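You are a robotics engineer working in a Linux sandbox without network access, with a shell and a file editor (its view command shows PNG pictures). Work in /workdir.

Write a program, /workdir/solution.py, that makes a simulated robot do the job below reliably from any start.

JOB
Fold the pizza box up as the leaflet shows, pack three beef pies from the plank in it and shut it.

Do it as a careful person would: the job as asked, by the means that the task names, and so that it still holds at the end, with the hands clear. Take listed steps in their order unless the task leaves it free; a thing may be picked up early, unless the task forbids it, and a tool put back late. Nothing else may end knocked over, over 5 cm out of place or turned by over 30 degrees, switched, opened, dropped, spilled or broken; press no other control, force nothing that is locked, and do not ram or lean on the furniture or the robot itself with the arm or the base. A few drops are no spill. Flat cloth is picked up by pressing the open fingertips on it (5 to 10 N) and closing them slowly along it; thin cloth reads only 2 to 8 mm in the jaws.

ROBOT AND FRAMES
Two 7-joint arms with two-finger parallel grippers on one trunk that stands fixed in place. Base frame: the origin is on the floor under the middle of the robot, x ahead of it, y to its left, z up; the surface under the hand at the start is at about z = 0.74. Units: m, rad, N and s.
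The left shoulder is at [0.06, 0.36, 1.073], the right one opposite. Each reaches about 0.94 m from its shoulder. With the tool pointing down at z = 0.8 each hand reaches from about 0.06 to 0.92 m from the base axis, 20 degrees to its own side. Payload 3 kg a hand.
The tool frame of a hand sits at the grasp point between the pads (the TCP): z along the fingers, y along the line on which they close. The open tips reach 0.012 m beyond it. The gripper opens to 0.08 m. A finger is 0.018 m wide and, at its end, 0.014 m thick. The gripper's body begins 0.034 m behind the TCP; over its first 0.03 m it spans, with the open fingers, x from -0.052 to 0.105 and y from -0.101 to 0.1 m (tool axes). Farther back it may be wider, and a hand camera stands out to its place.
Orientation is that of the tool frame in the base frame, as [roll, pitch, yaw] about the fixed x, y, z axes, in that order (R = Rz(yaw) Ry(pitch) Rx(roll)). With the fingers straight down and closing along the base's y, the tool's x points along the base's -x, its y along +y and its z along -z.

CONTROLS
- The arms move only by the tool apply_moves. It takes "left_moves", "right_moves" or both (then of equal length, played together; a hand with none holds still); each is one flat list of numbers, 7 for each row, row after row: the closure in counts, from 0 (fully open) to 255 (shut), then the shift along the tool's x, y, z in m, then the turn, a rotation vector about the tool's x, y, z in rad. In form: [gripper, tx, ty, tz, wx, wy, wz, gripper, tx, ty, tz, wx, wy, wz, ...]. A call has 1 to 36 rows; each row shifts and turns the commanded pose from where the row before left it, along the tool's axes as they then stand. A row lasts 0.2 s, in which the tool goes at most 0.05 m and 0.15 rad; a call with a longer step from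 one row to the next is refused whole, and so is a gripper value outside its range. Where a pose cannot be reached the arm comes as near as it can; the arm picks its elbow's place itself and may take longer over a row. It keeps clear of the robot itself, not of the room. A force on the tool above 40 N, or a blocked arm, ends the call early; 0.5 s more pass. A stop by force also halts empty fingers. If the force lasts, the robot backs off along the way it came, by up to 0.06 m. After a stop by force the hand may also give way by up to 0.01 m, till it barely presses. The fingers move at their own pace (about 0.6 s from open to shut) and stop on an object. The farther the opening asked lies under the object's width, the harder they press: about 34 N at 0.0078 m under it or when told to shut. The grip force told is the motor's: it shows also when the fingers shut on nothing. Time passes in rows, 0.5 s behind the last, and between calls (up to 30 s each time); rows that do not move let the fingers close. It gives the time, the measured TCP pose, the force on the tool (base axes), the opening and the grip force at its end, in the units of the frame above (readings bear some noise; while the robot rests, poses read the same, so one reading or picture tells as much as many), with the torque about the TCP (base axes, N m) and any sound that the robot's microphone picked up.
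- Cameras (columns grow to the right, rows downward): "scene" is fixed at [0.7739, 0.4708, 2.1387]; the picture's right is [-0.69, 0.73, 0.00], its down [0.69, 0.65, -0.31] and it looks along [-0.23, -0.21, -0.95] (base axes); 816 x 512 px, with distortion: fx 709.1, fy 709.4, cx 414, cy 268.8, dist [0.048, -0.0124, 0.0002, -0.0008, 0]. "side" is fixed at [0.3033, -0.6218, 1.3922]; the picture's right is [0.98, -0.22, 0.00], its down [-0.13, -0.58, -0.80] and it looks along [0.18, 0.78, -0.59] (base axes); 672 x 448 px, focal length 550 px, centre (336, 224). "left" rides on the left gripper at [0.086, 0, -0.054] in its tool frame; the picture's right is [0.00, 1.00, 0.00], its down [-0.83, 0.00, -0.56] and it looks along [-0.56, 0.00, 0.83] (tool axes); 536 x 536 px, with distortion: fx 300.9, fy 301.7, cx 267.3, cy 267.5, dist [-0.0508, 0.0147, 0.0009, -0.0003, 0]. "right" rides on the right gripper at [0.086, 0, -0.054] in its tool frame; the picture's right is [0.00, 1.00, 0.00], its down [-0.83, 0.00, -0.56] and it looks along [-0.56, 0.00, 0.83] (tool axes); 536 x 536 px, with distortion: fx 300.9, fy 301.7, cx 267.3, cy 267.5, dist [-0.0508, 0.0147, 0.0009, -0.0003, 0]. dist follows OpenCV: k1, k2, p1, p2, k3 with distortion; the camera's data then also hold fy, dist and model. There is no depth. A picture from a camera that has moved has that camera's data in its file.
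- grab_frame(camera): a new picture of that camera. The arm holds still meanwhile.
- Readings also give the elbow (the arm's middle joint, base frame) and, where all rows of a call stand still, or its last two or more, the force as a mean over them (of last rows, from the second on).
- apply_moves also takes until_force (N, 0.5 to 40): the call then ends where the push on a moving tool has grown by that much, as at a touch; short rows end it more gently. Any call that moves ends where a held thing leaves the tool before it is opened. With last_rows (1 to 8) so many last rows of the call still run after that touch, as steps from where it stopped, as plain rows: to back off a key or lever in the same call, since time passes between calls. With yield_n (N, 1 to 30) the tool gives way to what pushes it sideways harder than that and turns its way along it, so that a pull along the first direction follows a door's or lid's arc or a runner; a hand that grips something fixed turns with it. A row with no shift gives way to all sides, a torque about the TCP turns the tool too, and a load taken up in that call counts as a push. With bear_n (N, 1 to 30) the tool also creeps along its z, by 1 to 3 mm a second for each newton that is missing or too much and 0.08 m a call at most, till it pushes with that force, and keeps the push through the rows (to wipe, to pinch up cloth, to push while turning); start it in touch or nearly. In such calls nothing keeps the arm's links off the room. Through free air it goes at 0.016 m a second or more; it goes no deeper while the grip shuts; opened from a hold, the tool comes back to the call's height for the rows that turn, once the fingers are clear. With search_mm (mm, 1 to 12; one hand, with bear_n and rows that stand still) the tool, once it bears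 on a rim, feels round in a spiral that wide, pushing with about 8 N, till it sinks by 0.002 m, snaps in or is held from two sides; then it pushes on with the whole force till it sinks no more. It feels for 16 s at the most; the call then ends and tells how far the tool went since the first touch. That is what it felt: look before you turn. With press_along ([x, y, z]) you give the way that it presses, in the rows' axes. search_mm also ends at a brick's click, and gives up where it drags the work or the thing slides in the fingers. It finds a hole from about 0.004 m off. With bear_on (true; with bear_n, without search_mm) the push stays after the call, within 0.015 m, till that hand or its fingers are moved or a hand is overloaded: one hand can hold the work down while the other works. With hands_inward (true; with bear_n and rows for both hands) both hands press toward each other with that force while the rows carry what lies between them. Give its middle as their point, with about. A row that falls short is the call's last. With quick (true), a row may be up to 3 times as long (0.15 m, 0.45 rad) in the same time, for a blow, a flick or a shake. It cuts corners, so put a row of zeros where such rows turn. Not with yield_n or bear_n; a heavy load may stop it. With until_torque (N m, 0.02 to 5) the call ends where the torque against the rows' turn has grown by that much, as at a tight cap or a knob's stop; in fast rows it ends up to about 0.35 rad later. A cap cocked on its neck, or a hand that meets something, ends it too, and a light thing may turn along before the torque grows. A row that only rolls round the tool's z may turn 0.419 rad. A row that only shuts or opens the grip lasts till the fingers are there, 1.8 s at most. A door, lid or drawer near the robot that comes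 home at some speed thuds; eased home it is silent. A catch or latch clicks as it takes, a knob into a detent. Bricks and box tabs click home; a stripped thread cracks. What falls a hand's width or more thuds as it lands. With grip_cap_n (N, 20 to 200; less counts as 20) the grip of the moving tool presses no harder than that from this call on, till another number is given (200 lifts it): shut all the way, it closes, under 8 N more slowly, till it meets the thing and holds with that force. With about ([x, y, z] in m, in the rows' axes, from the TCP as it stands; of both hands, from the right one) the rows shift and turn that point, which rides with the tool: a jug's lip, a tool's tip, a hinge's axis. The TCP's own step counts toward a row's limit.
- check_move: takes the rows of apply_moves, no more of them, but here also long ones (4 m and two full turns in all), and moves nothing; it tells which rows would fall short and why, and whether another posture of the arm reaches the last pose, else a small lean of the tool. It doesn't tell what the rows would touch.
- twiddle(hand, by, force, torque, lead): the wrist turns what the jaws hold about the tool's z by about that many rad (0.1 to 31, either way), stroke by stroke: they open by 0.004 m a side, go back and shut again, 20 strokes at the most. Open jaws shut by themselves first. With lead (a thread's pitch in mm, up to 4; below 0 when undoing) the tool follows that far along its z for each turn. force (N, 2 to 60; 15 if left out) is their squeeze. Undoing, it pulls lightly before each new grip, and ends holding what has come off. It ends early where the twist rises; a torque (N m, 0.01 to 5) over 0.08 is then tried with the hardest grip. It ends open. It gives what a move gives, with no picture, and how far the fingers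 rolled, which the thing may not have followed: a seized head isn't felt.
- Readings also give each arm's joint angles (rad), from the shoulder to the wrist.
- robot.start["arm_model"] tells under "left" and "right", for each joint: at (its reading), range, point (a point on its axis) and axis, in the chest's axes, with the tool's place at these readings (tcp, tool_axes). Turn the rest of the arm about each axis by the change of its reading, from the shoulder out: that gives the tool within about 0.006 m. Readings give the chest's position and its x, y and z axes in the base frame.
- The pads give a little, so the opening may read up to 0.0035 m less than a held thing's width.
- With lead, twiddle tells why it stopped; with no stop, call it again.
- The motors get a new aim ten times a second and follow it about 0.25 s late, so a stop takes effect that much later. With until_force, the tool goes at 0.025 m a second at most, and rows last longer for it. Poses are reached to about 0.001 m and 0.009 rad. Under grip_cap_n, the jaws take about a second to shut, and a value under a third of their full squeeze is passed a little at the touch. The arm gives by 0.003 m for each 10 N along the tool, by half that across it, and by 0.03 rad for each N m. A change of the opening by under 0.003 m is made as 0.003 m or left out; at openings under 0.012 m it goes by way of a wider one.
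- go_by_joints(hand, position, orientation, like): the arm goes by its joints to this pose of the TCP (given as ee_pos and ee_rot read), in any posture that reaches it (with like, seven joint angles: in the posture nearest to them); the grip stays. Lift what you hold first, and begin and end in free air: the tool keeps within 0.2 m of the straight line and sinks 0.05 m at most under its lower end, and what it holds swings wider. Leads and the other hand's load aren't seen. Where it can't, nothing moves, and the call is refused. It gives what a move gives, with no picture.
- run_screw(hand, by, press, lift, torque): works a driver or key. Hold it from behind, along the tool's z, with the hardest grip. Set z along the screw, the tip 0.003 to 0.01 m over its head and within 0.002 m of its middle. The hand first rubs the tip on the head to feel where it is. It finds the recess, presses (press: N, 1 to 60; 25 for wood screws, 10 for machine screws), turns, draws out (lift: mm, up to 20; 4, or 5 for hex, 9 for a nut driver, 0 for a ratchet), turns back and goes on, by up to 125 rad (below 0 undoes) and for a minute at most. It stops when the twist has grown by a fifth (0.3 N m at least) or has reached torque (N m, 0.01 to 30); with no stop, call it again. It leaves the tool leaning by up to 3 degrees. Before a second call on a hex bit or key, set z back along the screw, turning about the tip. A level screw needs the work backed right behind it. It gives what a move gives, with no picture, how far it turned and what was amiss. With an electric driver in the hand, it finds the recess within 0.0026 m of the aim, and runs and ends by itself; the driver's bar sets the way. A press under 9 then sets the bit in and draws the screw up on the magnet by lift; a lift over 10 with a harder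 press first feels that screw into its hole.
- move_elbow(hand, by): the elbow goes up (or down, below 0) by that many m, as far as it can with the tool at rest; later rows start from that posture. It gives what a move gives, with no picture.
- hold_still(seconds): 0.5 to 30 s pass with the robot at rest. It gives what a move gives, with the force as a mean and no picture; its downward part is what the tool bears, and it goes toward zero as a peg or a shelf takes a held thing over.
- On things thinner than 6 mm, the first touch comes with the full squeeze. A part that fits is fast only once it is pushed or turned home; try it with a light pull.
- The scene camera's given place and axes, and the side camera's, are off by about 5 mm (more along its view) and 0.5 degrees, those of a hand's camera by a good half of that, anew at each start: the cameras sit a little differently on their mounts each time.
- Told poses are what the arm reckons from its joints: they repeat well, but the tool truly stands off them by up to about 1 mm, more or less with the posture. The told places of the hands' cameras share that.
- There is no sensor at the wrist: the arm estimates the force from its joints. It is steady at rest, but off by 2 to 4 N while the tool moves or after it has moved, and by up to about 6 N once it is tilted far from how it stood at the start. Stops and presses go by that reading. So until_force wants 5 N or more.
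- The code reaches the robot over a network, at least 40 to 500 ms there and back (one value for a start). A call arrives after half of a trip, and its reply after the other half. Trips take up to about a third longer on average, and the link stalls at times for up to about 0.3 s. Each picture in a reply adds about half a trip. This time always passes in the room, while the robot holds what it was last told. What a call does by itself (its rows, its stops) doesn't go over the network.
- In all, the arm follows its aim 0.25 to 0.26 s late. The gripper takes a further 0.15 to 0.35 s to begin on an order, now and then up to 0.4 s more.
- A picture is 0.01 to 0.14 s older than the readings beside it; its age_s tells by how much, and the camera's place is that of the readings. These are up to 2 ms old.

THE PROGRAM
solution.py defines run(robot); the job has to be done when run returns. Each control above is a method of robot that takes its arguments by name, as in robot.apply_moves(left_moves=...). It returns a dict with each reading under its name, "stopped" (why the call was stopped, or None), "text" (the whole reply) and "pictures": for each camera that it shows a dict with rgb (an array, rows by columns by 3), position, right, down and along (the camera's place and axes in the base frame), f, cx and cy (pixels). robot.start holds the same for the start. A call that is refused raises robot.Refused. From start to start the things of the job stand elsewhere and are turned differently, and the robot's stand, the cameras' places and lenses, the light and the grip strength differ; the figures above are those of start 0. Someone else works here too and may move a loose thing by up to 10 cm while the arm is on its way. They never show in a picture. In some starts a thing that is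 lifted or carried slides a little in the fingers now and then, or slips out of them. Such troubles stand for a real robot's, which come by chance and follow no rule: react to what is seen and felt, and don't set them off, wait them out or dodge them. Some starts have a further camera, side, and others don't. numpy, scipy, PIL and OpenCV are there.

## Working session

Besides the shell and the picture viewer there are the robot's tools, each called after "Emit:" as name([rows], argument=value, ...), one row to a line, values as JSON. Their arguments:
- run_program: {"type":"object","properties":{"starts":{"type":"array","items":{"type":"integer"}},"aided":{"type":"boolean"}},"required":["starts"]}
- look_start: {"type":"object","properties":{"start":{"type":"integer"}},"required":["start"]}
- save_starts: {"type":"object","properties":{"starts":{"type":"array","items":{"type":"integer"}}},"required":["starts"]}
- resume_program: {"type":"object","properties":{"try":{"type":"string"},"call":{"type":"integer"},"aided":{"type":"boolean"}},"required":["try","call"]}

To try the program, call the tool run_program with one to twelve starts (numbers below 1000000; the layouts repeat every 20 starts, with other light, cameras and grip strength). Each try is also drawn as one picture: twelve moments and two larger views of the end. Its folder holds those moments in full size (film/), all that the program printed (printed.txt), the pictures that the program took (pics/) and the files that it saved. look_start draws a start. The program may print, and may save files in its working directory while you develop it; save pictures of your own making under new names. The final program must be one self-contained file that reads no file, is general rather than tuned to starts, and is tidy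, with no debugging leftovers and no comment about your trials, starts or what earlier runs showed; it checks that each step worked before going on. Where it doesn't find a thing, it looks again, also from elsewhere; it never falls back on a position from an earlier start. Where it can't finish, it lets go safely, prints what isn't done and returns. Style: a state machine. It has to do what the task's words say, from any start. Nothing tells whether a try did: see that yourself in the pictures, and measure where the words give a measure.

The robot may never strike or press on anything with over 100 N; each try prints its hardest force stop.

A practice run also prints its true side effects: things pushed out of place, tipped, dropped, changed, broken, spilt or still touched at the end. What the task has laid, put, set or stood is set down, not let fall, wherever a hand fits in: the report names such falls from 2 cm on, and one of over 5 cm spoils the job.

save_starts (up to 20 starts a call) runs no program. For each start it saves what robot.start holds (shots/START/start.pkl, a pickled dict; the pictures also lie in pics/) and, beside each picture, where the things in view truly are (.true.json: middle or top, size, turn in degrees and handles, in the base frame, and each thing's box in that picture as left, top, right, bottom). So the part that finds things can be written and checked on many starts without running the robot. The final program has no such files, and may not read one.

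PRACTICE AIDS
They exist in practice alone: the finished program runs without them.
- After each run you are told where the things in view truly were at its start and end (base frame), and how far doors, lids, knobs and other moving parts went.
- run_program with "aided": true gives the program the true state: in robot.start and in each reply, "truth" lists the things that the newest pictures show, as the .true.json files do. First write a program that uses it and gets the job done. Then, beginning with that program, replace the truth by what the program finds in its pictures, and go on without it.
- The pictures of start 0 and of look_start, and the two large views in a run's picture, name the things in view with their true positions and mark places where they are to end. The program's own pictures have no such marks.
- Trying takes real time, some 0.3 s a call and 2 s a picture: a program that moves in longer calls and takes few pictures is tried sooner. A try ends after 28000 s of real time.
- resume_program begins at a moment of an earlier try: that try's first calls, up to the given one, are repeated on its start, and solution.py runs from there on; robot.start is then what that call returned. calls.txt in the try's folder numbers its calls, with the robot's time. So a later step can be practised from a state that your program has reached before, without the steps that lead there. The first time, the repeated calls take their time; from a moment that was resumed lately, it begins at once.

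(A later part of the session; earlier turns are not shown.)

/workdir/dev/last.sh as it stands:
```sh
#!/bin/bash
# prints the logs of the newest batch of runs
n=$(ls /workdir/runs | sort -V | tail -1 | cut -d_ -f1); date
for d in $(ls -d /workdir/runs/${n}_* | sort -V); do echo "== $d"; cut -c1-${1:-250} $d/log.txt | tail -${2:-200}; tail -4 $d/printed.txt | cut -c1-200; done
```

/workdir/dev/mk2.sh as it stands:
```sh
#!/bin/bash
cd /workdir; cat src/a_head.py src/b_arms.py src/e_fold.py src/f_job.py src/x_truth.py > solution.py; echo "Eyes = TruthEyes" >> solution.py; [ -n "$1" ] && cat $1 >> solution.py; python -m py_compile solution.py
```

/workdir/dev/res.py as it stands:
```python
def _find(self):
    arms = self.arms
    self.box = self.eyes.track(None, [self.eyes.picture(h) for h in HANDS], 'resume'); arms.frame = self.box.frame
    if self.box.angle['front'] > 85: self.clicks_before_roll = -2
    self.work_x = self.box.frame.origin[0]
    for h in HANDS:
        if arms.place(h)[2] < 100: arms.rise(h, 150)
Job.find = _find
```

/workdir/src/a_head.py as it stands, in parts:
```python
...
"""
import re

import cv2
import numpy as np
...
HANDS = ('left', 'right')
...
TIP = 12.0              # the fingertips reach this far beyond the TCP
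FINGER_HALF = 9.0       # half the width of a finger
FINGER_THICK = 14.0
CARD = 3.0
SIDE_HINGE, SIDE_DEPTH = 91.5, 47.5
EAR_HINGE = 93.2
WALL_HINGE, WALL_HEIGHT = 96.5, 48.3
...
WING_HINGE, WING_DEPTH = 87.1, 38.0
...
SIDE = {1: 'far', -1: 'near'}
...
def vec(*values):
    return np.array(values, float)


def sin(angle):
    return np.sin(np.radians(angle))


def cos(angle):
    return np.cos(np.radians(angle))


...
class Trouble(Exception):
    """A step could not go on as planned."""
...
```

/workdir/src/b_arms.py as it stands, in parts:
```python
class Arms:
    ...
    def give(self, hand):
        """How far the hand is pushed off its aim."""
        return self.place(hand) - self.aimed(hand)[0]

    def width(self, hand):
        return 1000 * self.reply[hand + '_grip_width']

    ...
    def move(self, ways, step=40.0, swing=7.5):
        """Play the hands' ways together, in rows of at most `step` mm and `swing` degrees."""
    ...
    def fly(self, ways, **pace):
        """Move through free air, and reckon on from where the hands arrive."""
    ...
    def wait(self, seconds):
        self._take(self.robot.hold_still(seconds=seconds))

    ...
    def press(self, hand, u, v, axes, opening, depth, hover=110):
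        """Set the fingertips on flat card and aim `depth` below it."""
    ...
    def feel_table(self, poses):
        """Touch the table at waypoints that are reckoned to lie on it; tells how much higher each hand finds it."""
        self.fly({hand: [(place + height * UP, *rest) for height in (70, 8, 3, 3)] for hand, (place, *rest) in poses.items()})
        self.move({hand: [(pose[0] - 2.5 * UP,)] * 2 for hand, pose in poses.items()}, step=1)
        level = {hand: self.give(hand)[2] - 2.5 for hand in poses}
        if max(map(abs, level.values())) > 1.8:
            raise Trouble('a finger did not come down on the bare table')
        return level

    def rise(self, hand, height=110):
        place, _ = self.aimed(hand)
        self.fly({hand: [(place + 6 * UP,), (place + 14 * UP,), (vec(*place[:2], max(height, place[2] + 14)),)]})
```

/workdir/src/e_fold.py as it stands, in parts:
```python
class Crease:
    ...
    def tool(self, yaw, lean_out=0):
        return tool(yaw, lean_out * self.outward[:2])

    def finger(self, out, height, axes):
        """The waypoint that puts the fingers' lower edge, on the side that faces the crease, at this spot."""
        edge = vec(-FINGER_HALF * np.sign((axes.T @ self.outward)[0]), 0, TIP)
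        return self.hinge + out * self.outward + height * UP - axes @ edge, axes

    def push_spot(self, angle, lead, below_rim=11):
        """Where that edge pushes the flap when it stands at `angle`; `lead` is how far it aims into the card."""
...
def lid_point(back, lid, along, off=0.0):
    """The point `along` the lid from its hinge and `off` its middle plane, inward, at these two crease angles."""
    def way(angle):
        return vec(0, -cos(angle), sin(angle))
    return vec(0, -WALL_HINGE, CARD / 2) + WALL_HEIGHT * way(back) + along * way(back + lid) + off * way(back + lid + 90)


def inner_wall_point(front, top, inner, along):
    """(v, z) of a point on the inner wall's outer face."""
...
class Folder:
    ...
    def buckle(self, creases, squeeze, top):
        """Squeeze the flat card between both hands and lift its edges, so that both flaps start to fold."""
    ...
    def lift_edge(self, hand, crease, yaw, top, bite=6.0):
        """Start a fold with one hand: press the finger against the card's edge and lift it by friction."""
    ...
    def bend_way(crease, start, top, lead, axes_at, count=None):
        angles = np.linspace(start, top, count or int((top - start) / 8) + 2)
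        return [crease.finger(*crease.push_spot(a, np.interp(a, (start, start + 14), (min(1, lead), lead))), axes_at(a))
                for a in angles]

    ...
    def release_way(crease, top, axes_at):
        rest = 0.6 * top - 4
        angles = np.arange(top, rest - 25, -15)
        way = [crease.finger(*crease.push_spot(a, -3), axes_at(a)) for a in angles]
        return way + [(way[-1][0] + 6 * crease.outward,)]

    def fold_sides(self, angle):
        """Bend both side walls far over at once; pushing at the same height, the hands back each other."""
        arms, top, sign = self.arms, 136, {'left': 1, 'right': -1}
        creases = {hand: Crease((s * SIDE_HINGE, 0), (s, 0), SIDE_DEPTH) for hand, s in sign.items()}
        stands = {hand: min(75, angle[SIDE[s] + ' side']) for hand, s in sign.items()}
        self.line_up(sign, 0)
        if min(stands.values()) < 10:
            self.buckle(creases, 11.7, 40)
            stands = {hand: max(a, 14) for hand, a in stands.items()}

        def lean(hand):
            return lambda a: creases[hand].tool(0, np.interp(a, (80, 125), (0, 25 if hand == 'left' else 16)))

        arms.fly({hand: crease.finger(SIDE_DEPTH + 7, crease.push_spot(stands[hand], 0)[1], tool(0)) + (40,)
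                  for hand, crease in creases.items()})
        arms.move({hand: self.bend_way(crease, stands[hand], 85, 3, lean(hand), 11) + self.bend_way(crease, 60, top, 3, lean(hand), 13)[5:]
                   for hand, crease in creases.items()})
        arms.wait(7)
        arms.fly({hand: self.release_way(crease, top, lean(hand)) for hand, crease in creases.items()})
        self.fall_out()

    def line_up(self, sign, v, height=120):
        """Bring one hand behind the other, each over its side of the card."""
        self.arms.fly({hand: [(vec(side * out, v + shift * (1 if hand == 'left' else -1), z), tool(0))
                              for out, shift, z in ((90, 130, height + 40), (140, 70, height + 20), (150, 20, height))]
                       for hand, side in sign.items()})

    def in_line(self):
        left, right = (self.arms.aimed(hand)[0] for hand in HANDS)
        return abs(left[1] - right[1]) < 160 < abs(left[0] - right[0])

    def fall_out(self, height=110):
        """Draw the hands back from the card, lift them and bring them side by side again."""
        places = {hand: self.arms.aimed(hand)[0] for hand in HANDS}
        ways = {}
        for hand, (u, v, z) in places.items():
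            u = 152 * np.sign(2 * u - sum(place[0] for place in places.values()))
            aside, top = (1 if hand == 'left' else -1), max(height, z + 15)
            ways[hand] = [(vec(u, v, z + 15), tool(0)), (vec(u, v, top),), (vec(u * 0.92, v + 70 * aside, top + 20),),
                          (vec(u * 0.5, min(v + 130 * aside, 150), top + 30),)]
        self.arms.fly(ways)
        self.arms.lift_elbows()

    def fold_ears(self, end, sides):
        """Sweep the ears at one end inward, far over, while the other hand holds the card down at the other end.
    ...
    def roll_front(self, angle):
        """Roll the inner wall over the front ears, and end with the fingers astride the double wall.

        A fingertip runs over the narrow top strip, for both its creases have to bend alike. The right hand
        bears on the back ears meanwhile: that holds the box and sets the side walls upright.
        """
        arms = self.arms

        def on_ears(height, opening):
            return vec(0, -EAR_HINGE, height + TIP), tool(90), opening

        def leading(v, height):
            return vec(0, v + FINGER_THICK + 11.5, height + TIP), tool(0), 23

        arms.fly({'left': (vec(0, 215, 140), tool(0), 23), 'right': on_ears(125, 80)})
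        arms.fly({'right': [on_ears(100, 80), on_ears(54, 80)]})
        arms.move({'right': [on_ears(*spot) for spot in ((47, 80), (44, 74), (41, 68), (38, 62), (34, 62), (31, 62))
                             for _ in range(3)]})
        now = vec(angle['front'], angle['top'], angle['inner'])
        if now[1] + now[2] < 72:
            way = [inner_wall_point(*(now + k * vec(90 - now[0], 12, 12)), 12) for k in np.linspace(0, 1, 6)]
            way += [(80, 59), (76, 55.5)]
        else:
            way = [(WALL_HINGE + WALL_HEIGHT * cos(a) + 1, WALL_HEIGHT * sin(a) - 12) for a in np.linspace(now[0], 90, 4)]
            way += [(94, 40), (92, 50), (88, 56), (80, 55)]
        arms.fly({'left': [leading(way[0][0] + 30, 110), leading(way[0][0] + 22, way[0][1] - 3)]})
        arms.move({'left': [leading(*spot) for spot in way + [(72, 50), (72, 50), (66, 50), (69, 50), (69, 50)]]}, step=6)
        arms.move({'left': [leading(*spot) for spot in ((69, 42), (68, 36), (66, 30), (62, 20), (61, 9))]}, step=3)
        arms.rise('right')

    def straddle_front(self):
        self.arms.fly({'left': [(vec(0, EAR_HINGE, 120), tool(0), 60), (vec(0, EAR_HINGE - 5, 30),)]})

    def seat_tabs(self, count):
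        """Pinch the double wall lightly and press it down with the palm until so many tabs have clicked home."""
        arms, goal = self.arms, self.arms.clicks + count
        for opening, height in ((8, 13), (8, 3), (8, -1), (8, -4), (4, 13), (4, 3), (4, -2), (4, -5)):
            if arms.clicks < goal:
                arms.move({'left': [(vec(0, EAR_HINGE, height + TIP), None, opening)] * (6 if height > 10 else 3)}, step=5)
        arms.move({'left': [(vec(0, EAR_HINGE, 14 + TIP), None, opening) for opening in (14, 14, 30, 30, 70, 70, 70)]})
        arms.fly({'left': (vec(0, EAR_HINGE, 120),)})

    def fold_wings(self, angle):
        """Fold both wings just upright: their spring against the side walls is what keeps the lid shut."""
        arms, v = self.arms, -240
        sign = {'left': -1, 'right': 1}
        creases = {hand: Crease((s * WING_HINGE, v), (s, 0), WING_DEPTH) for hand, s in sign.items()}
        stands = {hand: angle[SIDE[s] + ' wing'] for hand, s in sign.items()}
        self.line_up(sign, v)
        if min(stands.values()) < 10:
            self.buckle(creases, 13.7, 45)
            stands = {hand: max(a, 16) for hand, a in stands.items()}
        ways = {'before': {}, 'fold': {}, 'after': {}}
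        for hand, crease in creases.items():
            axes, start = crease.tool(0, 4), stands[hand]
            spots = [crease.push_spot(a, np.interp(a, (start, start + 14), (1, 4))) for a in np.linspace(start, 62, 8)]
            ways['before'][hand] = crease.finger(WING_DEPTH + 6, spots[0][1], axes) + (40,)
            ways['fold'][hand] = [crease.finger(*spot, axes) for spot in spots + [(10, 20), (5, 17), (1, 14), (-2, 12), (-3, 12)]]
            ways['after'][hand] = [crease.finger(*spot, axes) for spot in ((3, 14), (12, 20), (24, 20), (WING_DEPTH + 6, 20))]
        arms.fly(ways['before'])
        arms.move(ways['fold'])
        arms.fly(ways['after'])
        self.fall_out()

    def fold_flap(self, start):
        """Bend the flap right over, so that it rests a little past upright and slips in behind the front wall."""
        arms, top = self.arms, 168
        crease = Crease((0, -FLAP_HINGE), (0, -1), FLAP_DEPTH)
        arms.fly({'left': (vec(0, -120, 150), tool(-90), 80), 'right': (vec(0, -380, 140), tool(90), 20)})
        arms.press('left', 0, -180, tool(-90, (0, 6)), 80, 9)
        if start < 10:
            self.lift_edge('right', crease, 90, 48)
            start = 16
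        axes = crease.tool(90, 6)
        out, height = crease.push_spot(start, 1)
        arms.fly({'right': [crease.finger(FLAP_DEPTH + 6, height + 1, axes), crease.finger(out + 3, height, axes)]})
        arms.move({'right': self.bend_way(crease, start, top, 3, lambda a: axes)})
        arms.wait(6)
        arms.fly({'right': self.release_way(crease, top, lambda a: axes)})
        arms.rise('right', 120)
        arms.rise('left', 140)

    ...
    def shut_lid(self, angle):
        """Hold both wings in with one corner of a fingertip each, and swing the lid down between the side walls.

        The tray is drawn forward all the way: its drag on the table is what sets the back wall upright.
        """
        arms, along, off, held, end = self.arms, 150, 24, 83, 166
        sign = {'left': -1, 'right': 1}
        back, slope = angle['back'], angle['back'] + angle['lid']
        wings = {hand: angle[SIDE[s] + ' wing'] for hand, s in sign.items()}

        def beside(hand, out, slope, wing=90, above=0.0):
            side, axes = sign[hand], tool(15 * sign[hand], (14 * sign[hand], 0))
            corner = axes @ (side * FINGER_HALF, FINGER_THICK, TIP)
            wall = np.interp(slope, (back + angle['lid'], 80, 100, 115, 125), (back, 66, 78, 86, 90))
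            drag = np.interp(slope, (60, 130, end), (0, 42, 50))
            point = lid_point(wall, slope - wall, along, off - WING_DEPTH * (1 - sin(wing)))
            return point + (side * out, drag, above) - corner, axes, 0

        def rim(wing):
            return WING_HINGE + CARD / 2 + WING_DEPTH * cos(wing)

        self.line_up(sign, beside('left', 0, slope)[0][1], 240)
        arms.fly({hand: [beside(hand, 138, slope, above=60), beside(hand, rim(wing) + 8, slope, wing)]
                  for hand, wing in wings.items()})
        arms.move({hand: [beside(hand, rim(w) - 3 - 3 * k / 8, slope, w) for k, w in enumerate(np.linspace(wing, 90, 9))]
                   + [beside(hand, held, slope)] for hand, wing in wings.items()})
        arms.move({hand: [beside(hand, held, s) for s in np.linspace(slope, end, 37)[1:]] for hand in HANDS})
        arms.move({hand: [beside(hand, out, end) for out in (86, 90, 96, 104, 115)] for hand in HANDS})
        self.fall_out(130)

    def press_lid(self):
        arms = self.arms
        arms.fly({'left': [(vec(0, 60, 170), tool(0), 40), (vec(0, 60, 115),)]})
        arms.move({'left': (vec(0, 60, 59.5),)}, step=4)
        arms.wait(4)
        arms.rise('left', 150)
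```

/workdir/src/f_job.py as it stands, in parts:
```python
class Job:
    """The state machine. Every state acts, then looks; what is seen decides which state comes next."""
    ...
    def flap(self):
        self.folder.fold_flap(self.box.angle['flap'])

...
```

Emit:
resume_program(try="074_start5", call=113, aided=true)

```text
start 5: the program ran to its end; ended at 213 s after 19 calls; force stops 0; side effects: none; picture: runs/075_start5/film.png
truly, at the start (base frame, m): pizza box middle [0.467, 0.004, 0.741], turned 159.0 degrees; beef pie middle [0.364, 0.327, 0.766], turned 92.0 degrees; pizza box inside top [0.467, 0.003, 0.743], turned 159.0 degrees; beef pie middle [0.462, 0.342, 0.766], turned 132.0 degrees; beef pie middle [0.56, 0.333, 0.766], turned 172.0 degrees; pizza box left side middle [0.575, -0.036, 0.741], turned to 0.0 degrees (shut 90.0, open 0.0); pizza box left front ear middle [0.618, 0.078, 0.741], turned to -0.0 degrees (shut 90.0, open 0.0); pizza box front wall middle [0.51, 0.117, 0.741], turned to -0.0 degrees (shut 90.0, open 0.0); pizza box wall top middle [0.519, 0.143, 0.741], turned to -0.0 degrees (shut 90.0, open 0.0); pizza box inner wall middle [0.529, 0.168, 0.741], turned to 0.0 degrees (shut 90.0, open 0.0); plank middle [0.462, 0.336, 0.746], turned -88.0 degrees; box leaflet middle [0.855, -0.004, 0.873], turned -74.0 degrees; pizza box left back ear middle [0.533, -0.149, 0.741], turned to 0.0 degrees (shut 90.0, open 0.0); pizza box back wall middle [0.425, -0.109, 0.741], turned to -0.0 degrees (shut 90.0, open 0.0); pizza box right side middle [0.359, 0.045, 0.741], turned to 0.0 degrees (shut 90.0, open 0.0); pizza box right front ear middle [0.402, 0.16, 0.741], turned to -0.0 degrees (shut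 90.0, open 0.0)
truly, at the end (base frame, m): pizza box middle [0.437, -0.017, 0.741], turned -180.0 degrees; beef pie middle [0.364, 0.327, 0.766], turned 92.0 degrees; pizza box inside top [0.437, -0.019, 0.743], turned -180.0 degrees; beef pie middle [0.462, 0.342, 0.766], turned 132.0 degrees; beef pie middle [0.56, 0.333, 0.766], turned 172.0 degrees; pizza box inner wall middle [0.437, 0.073, 0.767], turned to 98.4 degrees (shut 90.0, open 0.0); pizza box front wall middle [0.437, 0.08, 0.766], turned to 89.5 degrees (shut 90.0, open 0.0); pizza box wall top middle [0.437, 0.076, 0.79], turned to 80.6 degrees (shut 90.0, open 0.0); pizza box left front ear middle [0.499, 0.077, 0.766], turned to 89.6 degrees (shut 90.0, open 0.0); pizza box right front ear middle [0.374, 0.076, 0.766], turned to 89.6 degrees (shut 90.0, open 0.0); pizza box left back ear middle [0.503, -0.11, 0.766], turned to 89.9 degrees (shut 90.0, open 0.0); pizza box right back ear middle [0.373, -0.11, 0.766], turned to 90.8 degrees (shut 90.0, open 0.0); pizza box back wall middle [0.438, -0.138, 0.741], turned to -0.0 degrees (shut 90.0, open 0.0); pizza box left side middle [0.529, -0.017, 0.766], turned to 88.7 degrees (shut 90.0, open 0.0); pizza box right side middle [0.345, -0.018, 0.766], turned to 88.7 degrees (shut 90.0, open 0.0); pizza box lid middle [0.438, -0.253, 0.741], turned to -0.0 degrees (shut 90.0, open 0.0)
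truly, parts that move: pizza box left side turns from 90 (shut) to 0 (open) degrees: 0 at the start, 0 to 138.2 on the way, 88.7 at the end; pizza box left front ear turns from 90 (shut) to 0 (open) degrees: -0 at the start, -5.5 to 157 on the way, 89.6 at the end; pizza box front wall turns from 90 (shut) to 0 (open) degrees: -0 at the start, -0.1 to 90.9 on the way, 89.5 at the end; pizza box wall top turns from 90 (shut) to 0 (open) degrees: -0 at the start, -0.2 to 97 on the way, 80.6 at the end; pizza box inner wall turns from 90 (shut) to 0 (open) degrees: 0 at the start, 0 to 108.7 on the way, 98.4 at the end; pizza box left back ear turns from 90 (shut) to 0 (open) degrees: 0 at the start, -5.7 to 156.4 on the way, 89.9 at the end; pizza box back wall turns from 90 (shut) to 0 (open) degrees: -0 at the start, -2.7 to 0.3 on the way, -0 at the end; pizza box right side turns from 90 (shut) to 0 (open) degrees: 0 at the start, 0 to 135.4 on the way, 88.7 at the end
```

```bash
cd /workdir; dev/last.sh
```

```text
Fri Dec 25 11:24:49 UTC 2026
== /workdir/runs/075_start5
resume        t=0 box 438 -19 0.3 fS=92 nS=91 fFe=90 nFe=90 fBe=93 nBe=94 front=89 top=97 inner=62
shut -5    w 19.1 F 18 front 91 top 75 inner 93 Fe 91 91 clicks 0 [ 1.   1.6 -1.6] (array([0.5, 4.5, 1. ]), 0)
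lean 0     w 9.2 F 12 front 90 top 71 inner 109 Fe 90 90 clicks 0 [ 0.6  1.2 -1.7] (array([0.4, 0.5, 2. ]), 0)
lean 5     w 9.4 F 11 front 90 top 72 inner 108 Fe 90 90 clicks 0 [ 0.3  0.3 -1.6] (array([-0.6, -0.5,  8. ]), 4)
lean 10    w 9.4 F 12 front 90 top 72 inner 108 Fe 90 90 clicks 0 [ 0.1  1.1 -1.5] (array([-0.6,  0.5, 16. ]), 9)
lean 5     w 9.4 F 12 front 90 top 72 inner 108 Fe 90 90 clicks 0 [ 0.1  0.8 -1.9] (array([-0.6, -0.5,  8. ]), 4)
lean 0     w 9.4 F 12 front 90 top 74 inner 107 Fe 90 90 clicks 0 [ 0.9  0.9 -1.9] (array([0.4, 0.5, 2. ]), 0)
  NOTE t=210 heard: click, click
press 3    w 9.4 F 12 front 90 top 81 inner 99 Fe 90 90 clicks 2 [1.4 0.1 3.4] (array([ 0.4, -0.5,  1. ]), 0)
open       w 70.3 F 0 front 90 top 81 inner 98 Fe 90 90 clicks 2 [-0.   0.7 -2.6] (array([-0.6,  1.5,  1. ]), 0)
```

```bash
cd /workdir; for s in 6 0; do echo == $s; grep -n -E "fold_wings|buckle" runs/074_start$s/trace.txt | grep -v fold_sides | head -12 | cut -c1-260; done; grep -n -E "^12[2-9]|^13[0-2]" runs/074_start3/calls.txt | cut -c1-60 | tr '\n' ';'
```

```text
== 6
18:54 feel_table/buckle l[153 1 16] e[1 0.7 0.1] F[0 -0 -0] w40 r[-152 -0 17] e[-0.1 -0.4 0.8] F[0 -1 -0] w40 elb 41 -29 y231 
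19:56 feel_table/buckle l[152 0 13] e[-0.1 0.3 3 ] F[-2 1 5] w40 r[-152 1 13] e[-0.2 0.7 3 ] F[-1 -3 8] w40 elb 41 -30 y230 
25:71 feel_table/buckle l[151 -0 15] e[-0.3 -0.4 -0.7] F[-0 -0 -1] w40 r[-151 -0 16] e[0.6 -0.1 0.2] F[0 -0 -0] w40 elb 43 -15 y232 
26:73 feel_table/buckle l[152 1 13] e[0.2 0.5 3 ] F[-2 3 7] w40 r[-152 -0 13] e[-0.1 -0.3 2.8] F[-2 -2 8] w40 elb 43 -16 y232 
83:267 line_up/fold_wings l[-149 -220 119] e[1 -0.4 -0.9] F[0 0 1] w80 r[150 -260 119] e[-0.3 0.1 -0.8] F[-0 -1 0] w80 elb 84 -12 y169 
84:269 feel_table/buckle l[-137 -240 15] e[0.4 -0.1 -0.5] F[0 1 0] w40 r[138 -240 16] e[0.4 -0.4 0.4] F[-0 -1 -1] w40 elb 101 -11 y133 
85:271 feel_table/buckle l[-138 -240 13] e[0.3 0.3 2.8] F[1 2 3] w40 r[138 -239 13] e[0 1.1 2.7] F[-0 -0 6] w40 elb 101 -9 y133 
86:274 buckle/fold_wings l[-135 -240 17] e[-7.3 -0.1 -1.1] F[-14 0 -0] w40 r[133 -239 18] e[4.9 0.7 1.9] F[14 -1 -1] w40 elb 82 -10 y124 
87:279 buckle/fold_wings l[-141 -239 25] e[-0.4 0.6 -0.2] F[-1 -0 0] w40 r[140 -239 25] e[-0.6 1 -0.3] F[-1 -0 -0] w40 elb -120 -5 y55 
88:280 fold_wings/wings l[-142 -240 16] e[-0.7 0.2 1.6] F[-0 -2 1] w40 r[140 -240 14] e[-0.6 0.3 0 ] F[-0 -1 -0] w40 elb -138 -15 y55 
89:284 fold_wings/wings l[-94 -240 22] e[0.3 0.2 -1.2] F[0 -0 0] w40 r[94 -240 23] e[-0 -0 -0.3] F[1 -1 -0] w40 elb -132 -15 y51 
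90:286 fold_wings/wings l[-141 -240 30] e[0.2 0.4 -1.8] F[0 1 -1] w40 r[141 -240 31] e[-0 0.3 -0.3] F[-2 -1 -1] w40 elb -123 -15 y62 
== 0
20:49 feel_table/buckle l[152 0 15] e[0.5 0.1 -0.5] F[1 0 1] w40 r[-151 -0 16] e[0.6 -0.3 0.1] F[-0 1 -1] w40 elb 59 -30 y246 
21:51 feel_table/buckle l[151 -1 13] e[-0.3 -0.7 2.5] F[1 1 6] w40 r[-152 0 13] e[-0.2 0.1 2.7] F[-2 -1 7] w40 elb 58 -30 y244 
79:226 line_up/fold_wings l[-151 -219 120] e[-1 0.7 0 ] F[1 0 1] w80 r[150 -261 120] e[-0.2 -1.1 0.2] F[-1 1 1] w80 elb 47 -20 y158 
80:228 feel_table/buckle l[-137 -240 17] e[0.4 -0.5 0.7] F[1 1 2] w40 r[137 -239 15] e[-0.6 0.9 -0.4] F[-0 0 -2] w40 elb 62 -19 y117 
81:230 feel_table/buckle l[-138 -240 13] e[-0 0.1 2.3] F[2 0 4] w40 r[138 -240 13] e[0.1 0.5 2.3] F[-1 -1 4] w40 elb 61 -19 y116 
82:232 buckle/fold_wings l[-135 -240 15] e[-7.2 0.3 -2.3] F[-12 2 1] w40 r[133 -240 17] e[5.3 -0.3 2 ] F[13 -1 -2] w40 elb 63 -17 y117 
83:237 buckle/fold_wings l[-142 -239 24] e[-1.6 0.5 -1.1] F[2 -0 1] w40 r[141 -240 24] e[0.2 -0.4 -0.2] F[1 -1 -1] w40 elb 63 17 y119 fW=14 nW=14
84:238 fold_wings/wings l[-143 -241 14] e[-1.8 -0.6 -0.1] F[1 -0 1] w40 r[142 -239 15] e[0.7 0.6 0.8] F[-1 1 0] w40 elb 34 10 y106 
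85:241 fold_wings/wings l[-97 -241 33] e[-2.9 -1.3 9.9] F[-10 6 21] w40 r[98 -241 27] e[4.2 -1 3.8] F[9 -1 5] w40 elb 30 9 y112 fW=122 nW=76
86:242 fold_wings/wings l[-141 -239 31] e[0.3 0.9 -0.6] F[1 1 0] w40 r[141 -240 31] e[0.3 -0.4 -0.3] F[-1 3 -1] w40 elb 32 9 y111 fW=61 nW=36
87:245 fall_out/fold_wings l[-76 -109 139] e[0.4 -0.3 -0.9] F[1 0 1] w40 r[76 -371 139] e[-0.4 -0.2 -0.7] F[0 1 -2] w40 elb 29 5 y217 
122:122 214.1 s apply_moves;123:123 215.3 s apply_moves;124:124 216.5 s apply_moves;125:125 219.2 s apply_moves;126:126 220.5 s apply_moves;127:127 223.8 s apply_moves;128:128 224.7 s move_elbow;129:129 224.8 s grab_frame;130:130 225.0 s grab_frame;131:131 225.2 s grab_frame;132:132 225.4 s grab_frame;
```

```bash
cd /workdir; for s in 4 0; do echo == $s; grep -n -E "shut_lid|press_lid" runs/074_start$s/trace.txt | head -9 | cut -c1-260; done; grep -n -E "fold_wings" runs/074_start4/trace.txt | cut -c1-230 | tail -4;  grep -n -E "/pack|pack" runs/074_start4/trace.txt | cut -c1-200 | head -9
```

```text
== 4
162:463 line_up/shut_lid l[-150 -223 239] e[0.5 0 -0.6] F[2 0 0] w80 r[150 -263 240] e[0.3 -0.2 -0.1] F[-0 0 -0] w80 elb 37 -9 y192 
163:465 shut_lid/shut l[-140 -251 146] e[-1 0.1 -0.8] F[1 -1 0] w0 r[139 -252 147] e[0.1 -1.4 0.1] F[0 0 -2] w0 elb 29 -33 y145 
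164:468 shut_lid/shut l[-100 -244 157] e[-1.7 -0.7 1.6] F[-5 -0 0] w0 r[100 -242 157] e[2.1 1.1 1.2] F[9 -1 1] w0 elb 28 -25 y151 fW=95 nW=93
165:476 shut_lid/shut l[-99 94 72] e[-0.8 0.5 0.4] F[-4 -1 -2] w0 r[101 93 71] e[3.5 -0.3 -0.1] F[6 -2 1] w0 elb 20 -76 y275 nW=95 lid=74
166:478 shut_lid/shut l[-129 94 73] e[0.4 0.2 1.2] F[1 -2 0] w0 r[131 94 71] e[1.1 0.5 -0.9] F[1 -0 -1] w0 elb 19 -71 y276 fW=87 nW=87
167:480 fall_out/shut_lid l[-75 151 160] e[1.3 0.8 0.5] F[-1 -0 -2] w0 r[76 -36 159] e[0.4 0.2 -1.1] F[1 0 -1] w0 elb -14 -30 y329 back=90
169:486 press_lid/press l[0 59 115] e[0.3 -0.6 0.4] F[1 -1 0] w40 elb 14 9 y292 
170:490 press_lid/press l[1 59 63] e[0.7 -0.7 3.2] F[-0 2 10] w40 elb 22 9 y274 lid=90
171:496 rise/press_lid l[1 59 150] e[0.6 -0.7 0 ] F[-1 1 -1] w40 elb 8 8 y302 
== 0
151:413 line_up/shut_lid l[-150 -222 240] e[-0.2 0.4 -0.4] F[1 0 1] w80 r[150 -263 239] e[-0.2 -0.4 -1.3] F[-1 2 -0] w80 elb -1 -12 y179 
152:415 shut_lid/shut l[-143 -253 144] e[-0.5 0.6 -0.1] F[2 -0 1] w0 r[130 -246 153] e[-0.1 -0.4 0.6] F[2 2 -2] w0 elb -12 -44 y131 
153:417 shut_lid/shut l[-100 -244 157] e[-2 -1.5 1.6] F[-5 -0 2] w0 r[100 -243 156] e[2.4 -0.3 0.6] F[7 2 -1] w0 elb -12 -36 y136 fW=107 nW=83
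154:STOP 424 shut_lid/shut l[-99 69 134] e[0 0 0] F[-4 -0 2] w0 r[106 74 148] e[0 0 0] F[-2 -0 9] w0 elb 3 -81 y299 nW=70 fW=109 lid=42 top=75 nBe=95 inner=104
158:433 line_up/shut_lid l[-150 -214 240] e[-0.2 -0.2 0.3] F[0 1 1] w80 r[150 -255 239] e[-0.2 -0.7 -0.8] F[-1 2 -1] w80 elb -4 -4 y232 nW=44
159:435 shut_lid/shut l[-120 -235 161] e[0.2 -0.3 -0.2] F[1 -1 1] w0 r[129 -238 159] e[-0.3 -1 0.5] F[1 2 0] w0 elb -14 -32 y183 lid=16 back=26
160:437 shut_lid/shut l[-98 -234 162] e[0.2 0.3 0.2] F[-2 -1 0] w0 r[98 -233 162] e[0.6 0.6 0.4] F[2 1 -1] w0 elb -16 -26 y178 fW=80
161:445 shut_lid/shut l[-98 93 72] e[-0.5 -0.2 0 ] F[1 1 0] w0 r[99 94 70] e[1.4 -0.1 -1.1] F[1 1 -1] w0 elb -15 -73 y262 fW=60 lid=11 flap=98 back=0
162:447 shut_lid/shut l[-129 94 72] e[0.6 0.3 0.1] F[1 0 0] w0 r[131 93 70] e[0.7 -0.5 -1.5] F[0 2 -0] w0 elb -24 -66 y256 
85:255 fold_wings/wings l[-142 -241 13] e[-1 -0.5 -0.5] F[-0 -2 1] w40 r[141 -240 15] e[0.1 0.2 0.8] F[-1 1 -1] w40 elb 25 5 y101 
86:258 fold_wings/wings l[-99 -243 34] e[-5.2 -3.1 10.6] F[-11 5 21] w41 r[98 -240 25] e[4.5 -0 2.1] F[10 2 3] w40 elb 23 4 y107 fW=88 nW=87
87:260 fold_wings/wings l[-141 -240 32] e[-0.4 0.4 0.2] F[2 -0 2] w40 r[142 -240 31] e[0.7 -0 -0.1] F[1 0 0] w40 elb 24 4 y107 fW=44 nW=43
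88:262 fall_out/fold_wings l[-75 -110 141] e[0.6 -0.6 0.8] F[1 -1 0] w40 r[76 -370 140] e[-0.1 -0.1 0 ] F[2 1 -1] w40 elb 24 4 y213 
132:396 pack l[209 339 130] e[0.7 1 0 ] F[1 -1 1] w76 elb 17 15 y363 
133:397 pack l[209 337 52] e[0.2 -0.9 0.2] F[2 -0 -1] w76 elb 20 15 y362 
134:398 pack l[208 338 29] e[-0.4 0.7 -0.6] F[1 -0 -0] w76 elb 20 15 y362 
135:401 grip/pack l[208 337 30] e[-0.5 -0.2 0.1] F[1 -2 0] w50 elb 19 15 y361 
136:401 grip/pack l[208 337 30] e[-0.5 -0.2 0.1] F[1 -2 0] w50 elb 19 15 y361 
137:406 pack l[36 23 60] e[0.3 -1.2 0.5] F[-0 -0 -1] w50 elb 28 15 y240 
138:407 pack l[37 23 22] e[0.6 -0.6 0.5] F[1 -2 0] w50 elb 29 15 y227 
139:409 grip/pack l[37 23 22] e[0.6 -0.6 0.6] F[1 -2 1] w64 elb 29 15 y227 
140:411 rise/pack l[36 24 120] e[-0.4 -0.2 -0.1] F[2 1 -1] w64 elb 23 15 y259 
```

```bash
cd /workdir; python - <<'EOF'
import re
def sub(path, old, new):
    s = open(path).read(); assert s.count(old) == 1, (path, old[:60], s.count(old)); open(path, 'w').write(s.replace(old, new))
sub('src/b_arms.py', """        if max(map(abs, level.values())) > 1.8:
            raise Trouble('a finger did not come down on the bare table')
        return level
""", """        if max(level.values()) > 1.8:
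            raise Trouble('a finger did not come down on the bare table')
        return {hand: height if height > -1.6 else 0.0 for hand, height in level.items()}     # else beyond its edge
""")
E = 'src/e_fold.py'
sub(E, """        if now[1] + now[2] < 72:
            way = [inner_wall_point(*(now + k * vec(90 - now[0], 12, 12)), 12) for k in np.linspace(0, 1, 6)]
            way += [(80, 59), (76, 55.5)]
        else:
            way = [(WALL_HINGE + WALL_HEIGHT * cos(a) + 1, WALL_HEIGHT * sin(a) - 12) for a in np.linspace(now[0], 90, 4)]
            way += [(94, 40), (92, 50), (88, 56), (80, 55)]
        arms.fly({'left': [leading(way[0][0] + 30, 110), leading(way[0][0] + 22, way[0][1] - 3)]})
        arms.move({'left': [leading(*spot) for spot in way + [(72, 50), (72, 50), (66, 50), (69, 50), (69, 50)]]}, step=6)
        arms.move({'left': [leading(*spot) for spot in ((69, 42), (68, 36), (66, 30), (62, 20), (61, 9))]}, step=3)
        arms.rise('right')
""", """        if now[1] + now[2] < 72:
            way = [inner_wall_point(*(now + k * vec(90 - now[0], 12, 12)), 12) for k in np.linspace(0, 1, 6)]
            arms.fly({'left': [leading(way[0][0] + 30, 110), leading(way[0][0] + 22, way[0][1] - 3)]})
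            way += [(80, 59), (76, 55.5), (72, 50), (72, 50), (66, 50), (69, 50), (69, 50)]
            arms.move({'left': [leading(*spot) for spot in way]}, step=6)
            arms.move({'left': [leading(*spot) for spot in ((69, 42), (68, 36), (66, 30), (62, 20), (61, 9))]}, step=3)
        else:       # rolled before and sprung back: the outer finger sets the wall upright, the inner one presses it in
            clear = WALL_HINGE + WALL_HEIGHT * cos(now[0]) + 12
            arms.fly({'left': [trailing(clear, 100, 27, 64), trailing(clear, 33, 27, 64)]})
            arms.move({'left': [trailing(*spot) for spot in (
                (98, 37, 27, 64), (98, 37, 27, 52), (98, 37, 27, 42), (98, 37, 27, 34), (98, 37, 27, 32), (98, 35, 18, 30),
                (98, 32, 9, 28), (98, 28, 0, 26), (98, 20, 0, 24), (98, 9, 0, 23))]}, step=4, swing=3)
        arms.rise('right')
""")
sub(E, """        arms.fly({'left': (vec(0, 215, 140), tool(0), 23), 'right': on_ears(125, 80)})
""", """        def trailing(v, height, lean, opening):
            axes = tool(0, (0, lean))
            return vec(0, v, height) - axes @ (0, opening / 2, TIP), axes, opening

        arms.fly({'left': (vec(0, 215, 140), tool(0), 23), 'right': on_ears(125, 80)})
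""")
sub(E, """        arms, goal = self.arms, self.arms.clicks + count
        for opening, height in ((8, 13), (8, 3), (8, -1), (8, -4), (4, 13), (4, 3), (4, -2), (4, -5)):
            if arms.clicks < goal:
                arms.move({'left': [(vec(0, EAR_HINGE, height + TIP), None, opening)] * (6 if height > 10 else 3)}, step=5)
        arms.move({'left': [(vec(0, EAR_HINGE, 14 + TIP), None, opening) for opening in (14, 14, 30, 30, 70, 70, 70)]})
""", """        arms, goal = self.arms, self.arms.clicks + count

        def astride(height, opening, lean=0):
            axes = tool(0, (0, lean))
            return vec(0, EAR_HINGE, height) - axes @ (0, 0, TIP), axes, opening

        for squeeze in (8, 8, 4):
            if arms.clicks < goal:      # the tabs drag on the floor; rocking the hand lifts the inner wall past it
                arms.move({'left': [astride(13, 22, -5)] * 2 + [astride(13, squeeze, -5)] * 5
                           + [astride(13, squeeze, lean) for lean in (-2, 1, 4, 4, 2, 0, 0)]})
            for height in (3, -1, -4):
                if arms.clicks < goal and arms.width('left') < 13:
                    arms.move({'left': [astride(height, squeeze)] * 3}, step=5)
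        arms.move({'left': [astride(14, opening) for opening in (14, 14, 30, 30, 70, 70, 70)]})
""")
s = open(E).read()
a = s.index("        self.line_up(sign, v)\n        if min(stands.values()) < 10:\n            self.buckle(creases, 13.7"); b = s.index("    def fold_flap")
s = s[:a] + '''        self.line_up(sign, v)
        if min(stands.values()) < 10:
            self.start_pair(creases, stands, 13.7, 45)
            stands = {hand: max(a, 15) for hand, a in stands.items()}
        arms.fly({hand: crease.finger(WING_DEPTH + 6, crease.push_spot(stands[hand], 0)[1], tool(0)) + (40,)
                  for hand, crease in creases.items()})
        self.bend_pair(creases, stands, 88, 4, lambda hand, a: tool(0))
        arms.fly({hand: [crease.finger(*spot, tool(0)) for spot in ((3, 27), (12, 24), (24, 20), (WING_DEPTH + 6, 20))]
                  for hand, crease in creases.items()})
        self.fall_out()

''' + s[b:]
a = s.index("        self.line_up(sign, 0)\n"); b = s.index("    def line_up")
s = s[:a] + '''        self.line_up(sign, 0)
        if min(stands.values()) < 10:
            self.start_pair(creases, stands, 11.7, 40)
            stands = {hand: max(a, 14) for hand, a in stands.items()}

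        def axes_at(hand, a):
            return creases[hand].tool(0, np.interp(a, (80, 125), (0, 25 if hand == 'left' else 16)))

        arms.fly({hand: crease.finger(SIDE_DEPTH + 7, crease.push_spot(stands[hand], 0)[1], tool(0)) + (40,)
                  for hand, crease in creases.items()})
        self.bend_pair(creases, stands, top, 3, axes_at)
        arms.wait(7)
        arms.fly({hand: self.release_way(crease, top, partial(axes_at, hand)) for hand, crease in creases.items()})
        self.fall_out()

    def start_pair(self, creases, stands, squeeze, top):
        """Get two facing flaps off the table: together, or the one that is still flat while a hand holds the card."""
        arms = self.arms
        flat, other = sorted(stands, key=stands.get)
        if stands[other] < 10:
            return self.buckle(creases, squeeze, top)
        crease = creases[other]
        arms.press(other, *(crease.hinge - 20 * crease.outward)[:2], crease.tool(0, 10), 80, 9)
        self.lift_edge(flat, creases[flat], 0, top + 4)
        arms.rise(other, 70)
        arms.fly({other: crease.finger(crease.depth + 7, 60, tool(0))})

    def bend_pair(self, creases, stands, top, lead, axes_at):
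        """Bend two facing flaps to `top` at one pace, and make sure on the way that each finger has its flap."""
        arms, midway = self.arms, max(55, max(stands.values()) + 10)
        arms.move({hand: self.bend_way(crease, stands[hand], midway, lead, partial(axes_at, hand), 7)
                   for hand, crease in creases.items()})
        if sum(arms.give(hand) @ crease.outward for hand, crease in creases.items()) < 1.5:
            raise Trouble('a flap has not come up')
        arms.move({hand: [crease.finger(*crease.push_spot(a, lead), axes_at(hand, a))
                          for a in np.linspace(midway, top, int((top - midway) / 6) + 2)[1:]]
                   for hand, crease in creases.items()})

''' + s[b:]
a = s.index("        arms, along, off, held, end = "); b = s.index("    def press_lid")
s = s[:a] + '''        arms, along, off, end = self.arms, 150, 24, 166
        sign = {'left': -1, 'right': 1}
        back, start = angle['back'], angle['back'] + angle['lid']
        wings = {hand: min(85, angle[SIDE[s] + ' wing']) for hand, s in sign.items()}
        held = {hand: 83 - 0.4 * min(25, wing - min(wings.values())) for hand, wing in wings.items()}
        first = min(start, 80)      # lower down, a wing may lie outside its wall

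        def beside(hand, out, slope, wing=90, above=0.0):
            side, axes = sign[hand], tool(15 * sign[hand], (14 * sign[hand], 0))
            corner = axes @ (side * FINGER_HALF, FINGER_THICK, TIP)
            wall = np.interp(slope, (40, 80, 100, 115, 125), (34, 66, 78, 86, 90))
            wall = back if slope == start else max(wall, min(back, slope))
            drag = np.interp(slope, (max(60, first), 130, end), (0, 42, 50)) * (slope != start)
            point = lid_point(wall, slope - wall, along, off - WING_DEPTH * (1 - sin(wing)))
            return point + (side * out, drag, above) - corner, axes, 0

        def rim(wing):
            return WING_HINGE + CARD / 2 + WING_DEPTH * cos(wing)

        self.line_up(sign, beside('left', 0, start)[0][1], 240)
        arms.fly({hand: [beside(hand, 138, start, above=60), beside(hand, rim(wing) + 8, start, wing)]
                  for hand, wing in wings.items()})
        arms.move({hand: [beside(hand, rim(w) - 3 - 3 * k / 8, start, w) for k, w in enumerate(np.linspace(wing, 90, 9))]
                   + [beside(hand, held[hand], start)] for hand, wing in wings.items()})
        if sum(arms.give(hand)[0] * side for hand, side in sign.items()) < 1.5:
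            raise Trouble('the fingers do not hold both wings')
        arms.move({hand: [beside(hand, held[hand], s) for s in np.linspace(first, end, 37)[1:]] for hand in HANDS}, step=20)
        arms.move({hand: [beside(hand, out, end) for out in (86, 90, 96, 104, 115)] for hand in HANDS})
        self.fall_out(130)

''' + s[b:]
open(E, 'w').write(s)
sub('src/a_head.py', "import re\n", "import re\nfrom functools import partial\n")
EOF
cat dev/res.py > /tmp/x.py; cat >> /tmp/x.py <<'EOF'
_ns = Job.next_state
def ns(s, last):
    if last == 'find': s.clicks_before_roll = None
    st = _ns(s, last)
    return 'done' if st == 'lid_off_table' else st
Job.next_state = ns
EOF
dev/mk2.sh /tmp/x.py
```

```text
(no output)
```

Emit:
resume_program(try="074_start3", call=128, aided=true)

```text
start 3: the program ran to its end; ended at 442 s after 107 calls; force stops 0; side effects: none; picture: runs/076_start3/film.png
truly, at the start (base frame, m): pizza box middle [0.437, 0.067, 0.741], turned -173.0 degrees; beef pie middle [0.401, 0.397, 0.766], turned -26.0 degrees; pizza box inside top [0.437, 0.066, 0.743], turned -173.0 degrees; beef pie middle [0.492, 0.359, 0.766], turned -66.0 degrees; beef pie middle [0.589, 0.344, 0.766], turned -106.0 degrees; plank middle [0.493, 0.365, 0.746], turned 74.0 degrees; pizza box left side middle [0.552, 0.082, 0.741], turned to 0.0 degrees (shut 90.0, open 0.0); pizza box back wall middle [0.453, -0.052, 0.741], turned to -0.0 degrees (shut 90.0, open 0.0); pizza box left back ear middle [0.567, -0.037, 0.741], turned to 0.0 degrees (shut 90.0, open 0.0); pizza box front wall middle [0.421, 0.187, 0.741], turned to -0.0 degrees (shut 90.0, open 0.0); pizza box left front ear middle [0.535, 0.204, 0.741], turned to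 -0.0 degrees (shut 90.0, open 0.0); pizza box right side middle [0.322, 0.052, 0.741], turned to 0.0 degrees (shut 90.0, open 0.0); pizza box wall top middle [0.418, 0.214, 0.741], turned to -0.0 degrees (shut 90.0, open 0.0); pizza box inner wall middle [0.414, 0.241, 0.741], turned to 0.0 degrees (shut 90.0, open 0.0); pizza box right back ear middle [0.338, -0.067, 0.741], turned to 0.0 degrees (shut 90.0, open 0.0); pizza box right front ear middle [0.306, 0.174, 0.741], turned to -0.0 degrees (shut 90.0, open 0.0)
truly, at the end (base frame, m): pizza box middle [0.445, -0.039, 0.741], turned 177.0 degrees; beef pie middle [0.401, 0.397, 0.766], turned -26.0 degrees; pizza box inside top [0.445, -0.04, 0.743], turned 177.0 degrees; beef pie middle [0.492, 0.359, 0.766], turned -66.0 degrees; beef pie middle [0.589, 0.344, 0.766], turned -106.0 degrees; pizza box inner wall middle [0.452, 0.099, 0.78], turned to 56.0 degrees (shut 90.0, open 0.0); pizza box right front ear middle [0.382, 0.057, 0.77], turned to 90.6 degrees (shut 90.0, open 0.0); pizza box left front ear middle [0.516, 0.051, 0.77], turned to 90.8 degrees (shut 90.0, open 0.0); pizza box lid middle [0.433, -0.275, 0.742], turned to -0.2 degrees (shut 90.0, open 0.0); pizza box wall top middle [0.452, 0.106, 0.755], turned to 44.3 degrees (shut 90.0, open 0.0); pizza box front wall middle [0.451, 0.081, 0.747], turned to 13.1 degrees (shut 90.0, open 0.0); pizza box right side middle [0.349, -0.034, 0.765], turned to 79.5 degrees (shut 90.0, open 0.0); pizza box left side middle [0.54, -0.043, 0.765], turned to 81.4 degrees (shut 90.0, open 0.0); pizza box left back ear middle [0.509, -0.141, 0.769], turned to 77.2 degrees (shut 90.0, open 0.0); pizza box right lid wing middle [0.328, -0.273, 0.742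], turned to 0.2 degrees (shut 90.0, open 0.0); pizza box left lid wing middle [0.539, -0.283, 0.742], turned to 0.2 degrees (shut 90.0, open 0.0)
truly, parts that move: pizza box left side turns from 90 (shut) to 0 (open) degrees: 0 at the start, 0 to 138.2 on the way, 81.4 at the end; pizza box back wall turns from 90 (shut) to 0 (open) degrees: -0 at the start, -0.8 to 0.3 on the way, 0.1 at the end; pizza box left back ear turns from 90 (shut) to 0 (open) degrees: 0 at the start, -5.6 to 157.1 on the way, 77.2 at the end; pizza box front wall turns from 90 (shut) to 0 (open) degrees: -0 at the start, -0.2 to 90.7 on the way, 13.1 at the end; pizza box left front ear turns from 90 (shut) to 0 (open) degrees: -0 at the start, -5.4 to 157.3 on the way, 90.8 at the end; pizza box right side turns from 90 (shut) to 0 (open) degrees: 0 at the start, 0 to 135.1 on the way, 79.5 at the end; pizza box wall top turns from 90 (shut) to 0 (open) degrees: -0 at the start, -0.3 to 96.4 on the way, 44.3 at the end; pizza box inner wall turns from 90 (shut) to 0 (open) degrees: 0 at the start, 0 to 96.5 on the way, 56 at the end
Not finished: the step "front" did not succeed, and the steps after it are not done.
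```

```bash
cd /workdir; dev/last.sh; grep -E "roll_front|seat_tabs|wings|bend_pair" runs/076*/trace.txt | cut -c1-220
```

```text
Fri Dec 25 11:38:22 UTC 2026
== /workdir/runs/076_start3
resume        t=0 box 438 -13 -0.1 fS=82 nS=80 fFe=88 nFe=88 front=51 top=52 inner=56
find          t=226 box 438 -13 -0.1 
back_ears     t=265 box 450 10 -3.2 fS=77 nS=77 fBe=77 nBe=93 front=49
roll          t=319 box 441 -42 -3.1 fS=81 nS=80 fFe=91 nFe=91 front=13 top=44
front         t=342 box 441 -42 -3.0 
front         t=366 box 443 -41 -3.0 
front         t=390 box 444 -40 -2.9 
front         t=414 box 445 -40 -2.8 
front         t=439 box 445 -39 -2.8 
  TROUBLE None
Not finished: the step "front" did not succeed, and the steps after it are not done.
270 roll_front/roll l[0 214 141] e[0.4 -0.6 0.7] F[1 1 -0] w23 r[-2 -94 137] e[-1.6 -0.6 -0.4] F[0 -1 0] w80 elb 1 -50 y334 
271 roll_front/roll r[1 -93 66] e[0.7 0.1 -0.4] F[-1 -1 1] w80 elb 1 -85 y334 
276 roll_front/roll r[-1 -93 44] e[-0.6 0.2 0.9] F[0 -1 1] w61 elb 1 -91 y334 nS=80
278 roll_front/roll l[0 118 58] e[0.4 0.5 -0.1] F[1 0 1] w64 elb 105 -91 y364 
285 roll_front/roll l[-0 87 21] e[-0 0 0.3] F[1 1 1] w23 elb -17 -91 y228 inner=59 front=10 fFe=91 nFe=91 fS=82
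285 roll_front/roll l[-0 87 21] e[-0 0 0.3] F[1 1 1] w23 elb -17 -91 y228 
286 rise/roll_front r[-0 -94 111] e[-0 -0.7 0.6] F[0 0 -1] w61 elb -18 -67 y227 
290 seat_tabs/roll l[0 93 25] e[0.1 0.1 -0.1] F[1 -0 -1] w8 elb -17 -67 y232 top=47 inner=54
292 seat_tabs/roll l[0 94 16] e[0.2 0.7 0.6] F[0 1 1] w8 elb -17 -67 y228 top=53 inner=59 front=0
294 seat_tabs/roll l[1 93 15] e[0.8 -0 4 ] F[-4 3 11] w8 elb -18 -67 y227 top=49 inner=64
294 seat_tabs/roll l[1 93 15] e[0.8 -0 4 ] F[-4 3 11] w8 elb -18 -67 y227 
296 seat_tabs/roll l[1 93 15] e[0.9 -0.2 7 ] F[-4 4 16] w9 elb -16 -67 y228 
300 seat_tabs/roll l[-0 93 24] e[-0 -0.2 -0.6] F[1 1 0] w8 elb -19 -67 y230 inner=53 front=10
301 seat_tabs/roll l[0 93 16] e[0.1 0.1 0.8] F[-0 2 3] w8 elb -18 -67 y227 top=52 inner=60 front=-0
302 seat_tabs/roll l[0 94 15] e[0.3 0.3 4.2] F[-3 4 11] w8 elb -19 -67 y226 top=47 inner=65
304 seat_tabs/roll l[0 94 15] e[0.4 0.3 7 ] F[-5 5 18] w9 elb -18 -67 y227 top=45 inner=66
308 seat_tabs/roll l[0 93 25] e[0.1 -0.3 -0.2] F[0 1 -1] w8 elb -20 -67 y230 inner=54 front=10
309 seat_tabs/roll l[0 93 16] e[0.2 -0.2 0.6] F[1 1 2] w8 elb -20 -67 y226 top=51 inner=60 front=-0
310 seat_tabs/roll l[0 93 15] e[0.4 0.1 4.1] F[-3 4 12] w8 elb -19 -67 y226 top=46 inner=65
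312 seat_tabs/roll l[0 93 15] e[0.4 0.1 6.7] F[-5 4 17] w8 elb -19 -67 y226 top=43 inner=68
314 seat_tabs/roll l[-1 94 26] e[-0.6 0.6 -0.1] F[-0 2 -2] w70 elb -19 -67 y231 inner=56 front=12
316 seat_tabs/roll l[-1 93 119] e[-0.5 0.1 -0.6] F[0 1 -2] w70 elb -10 -67 y278 
```

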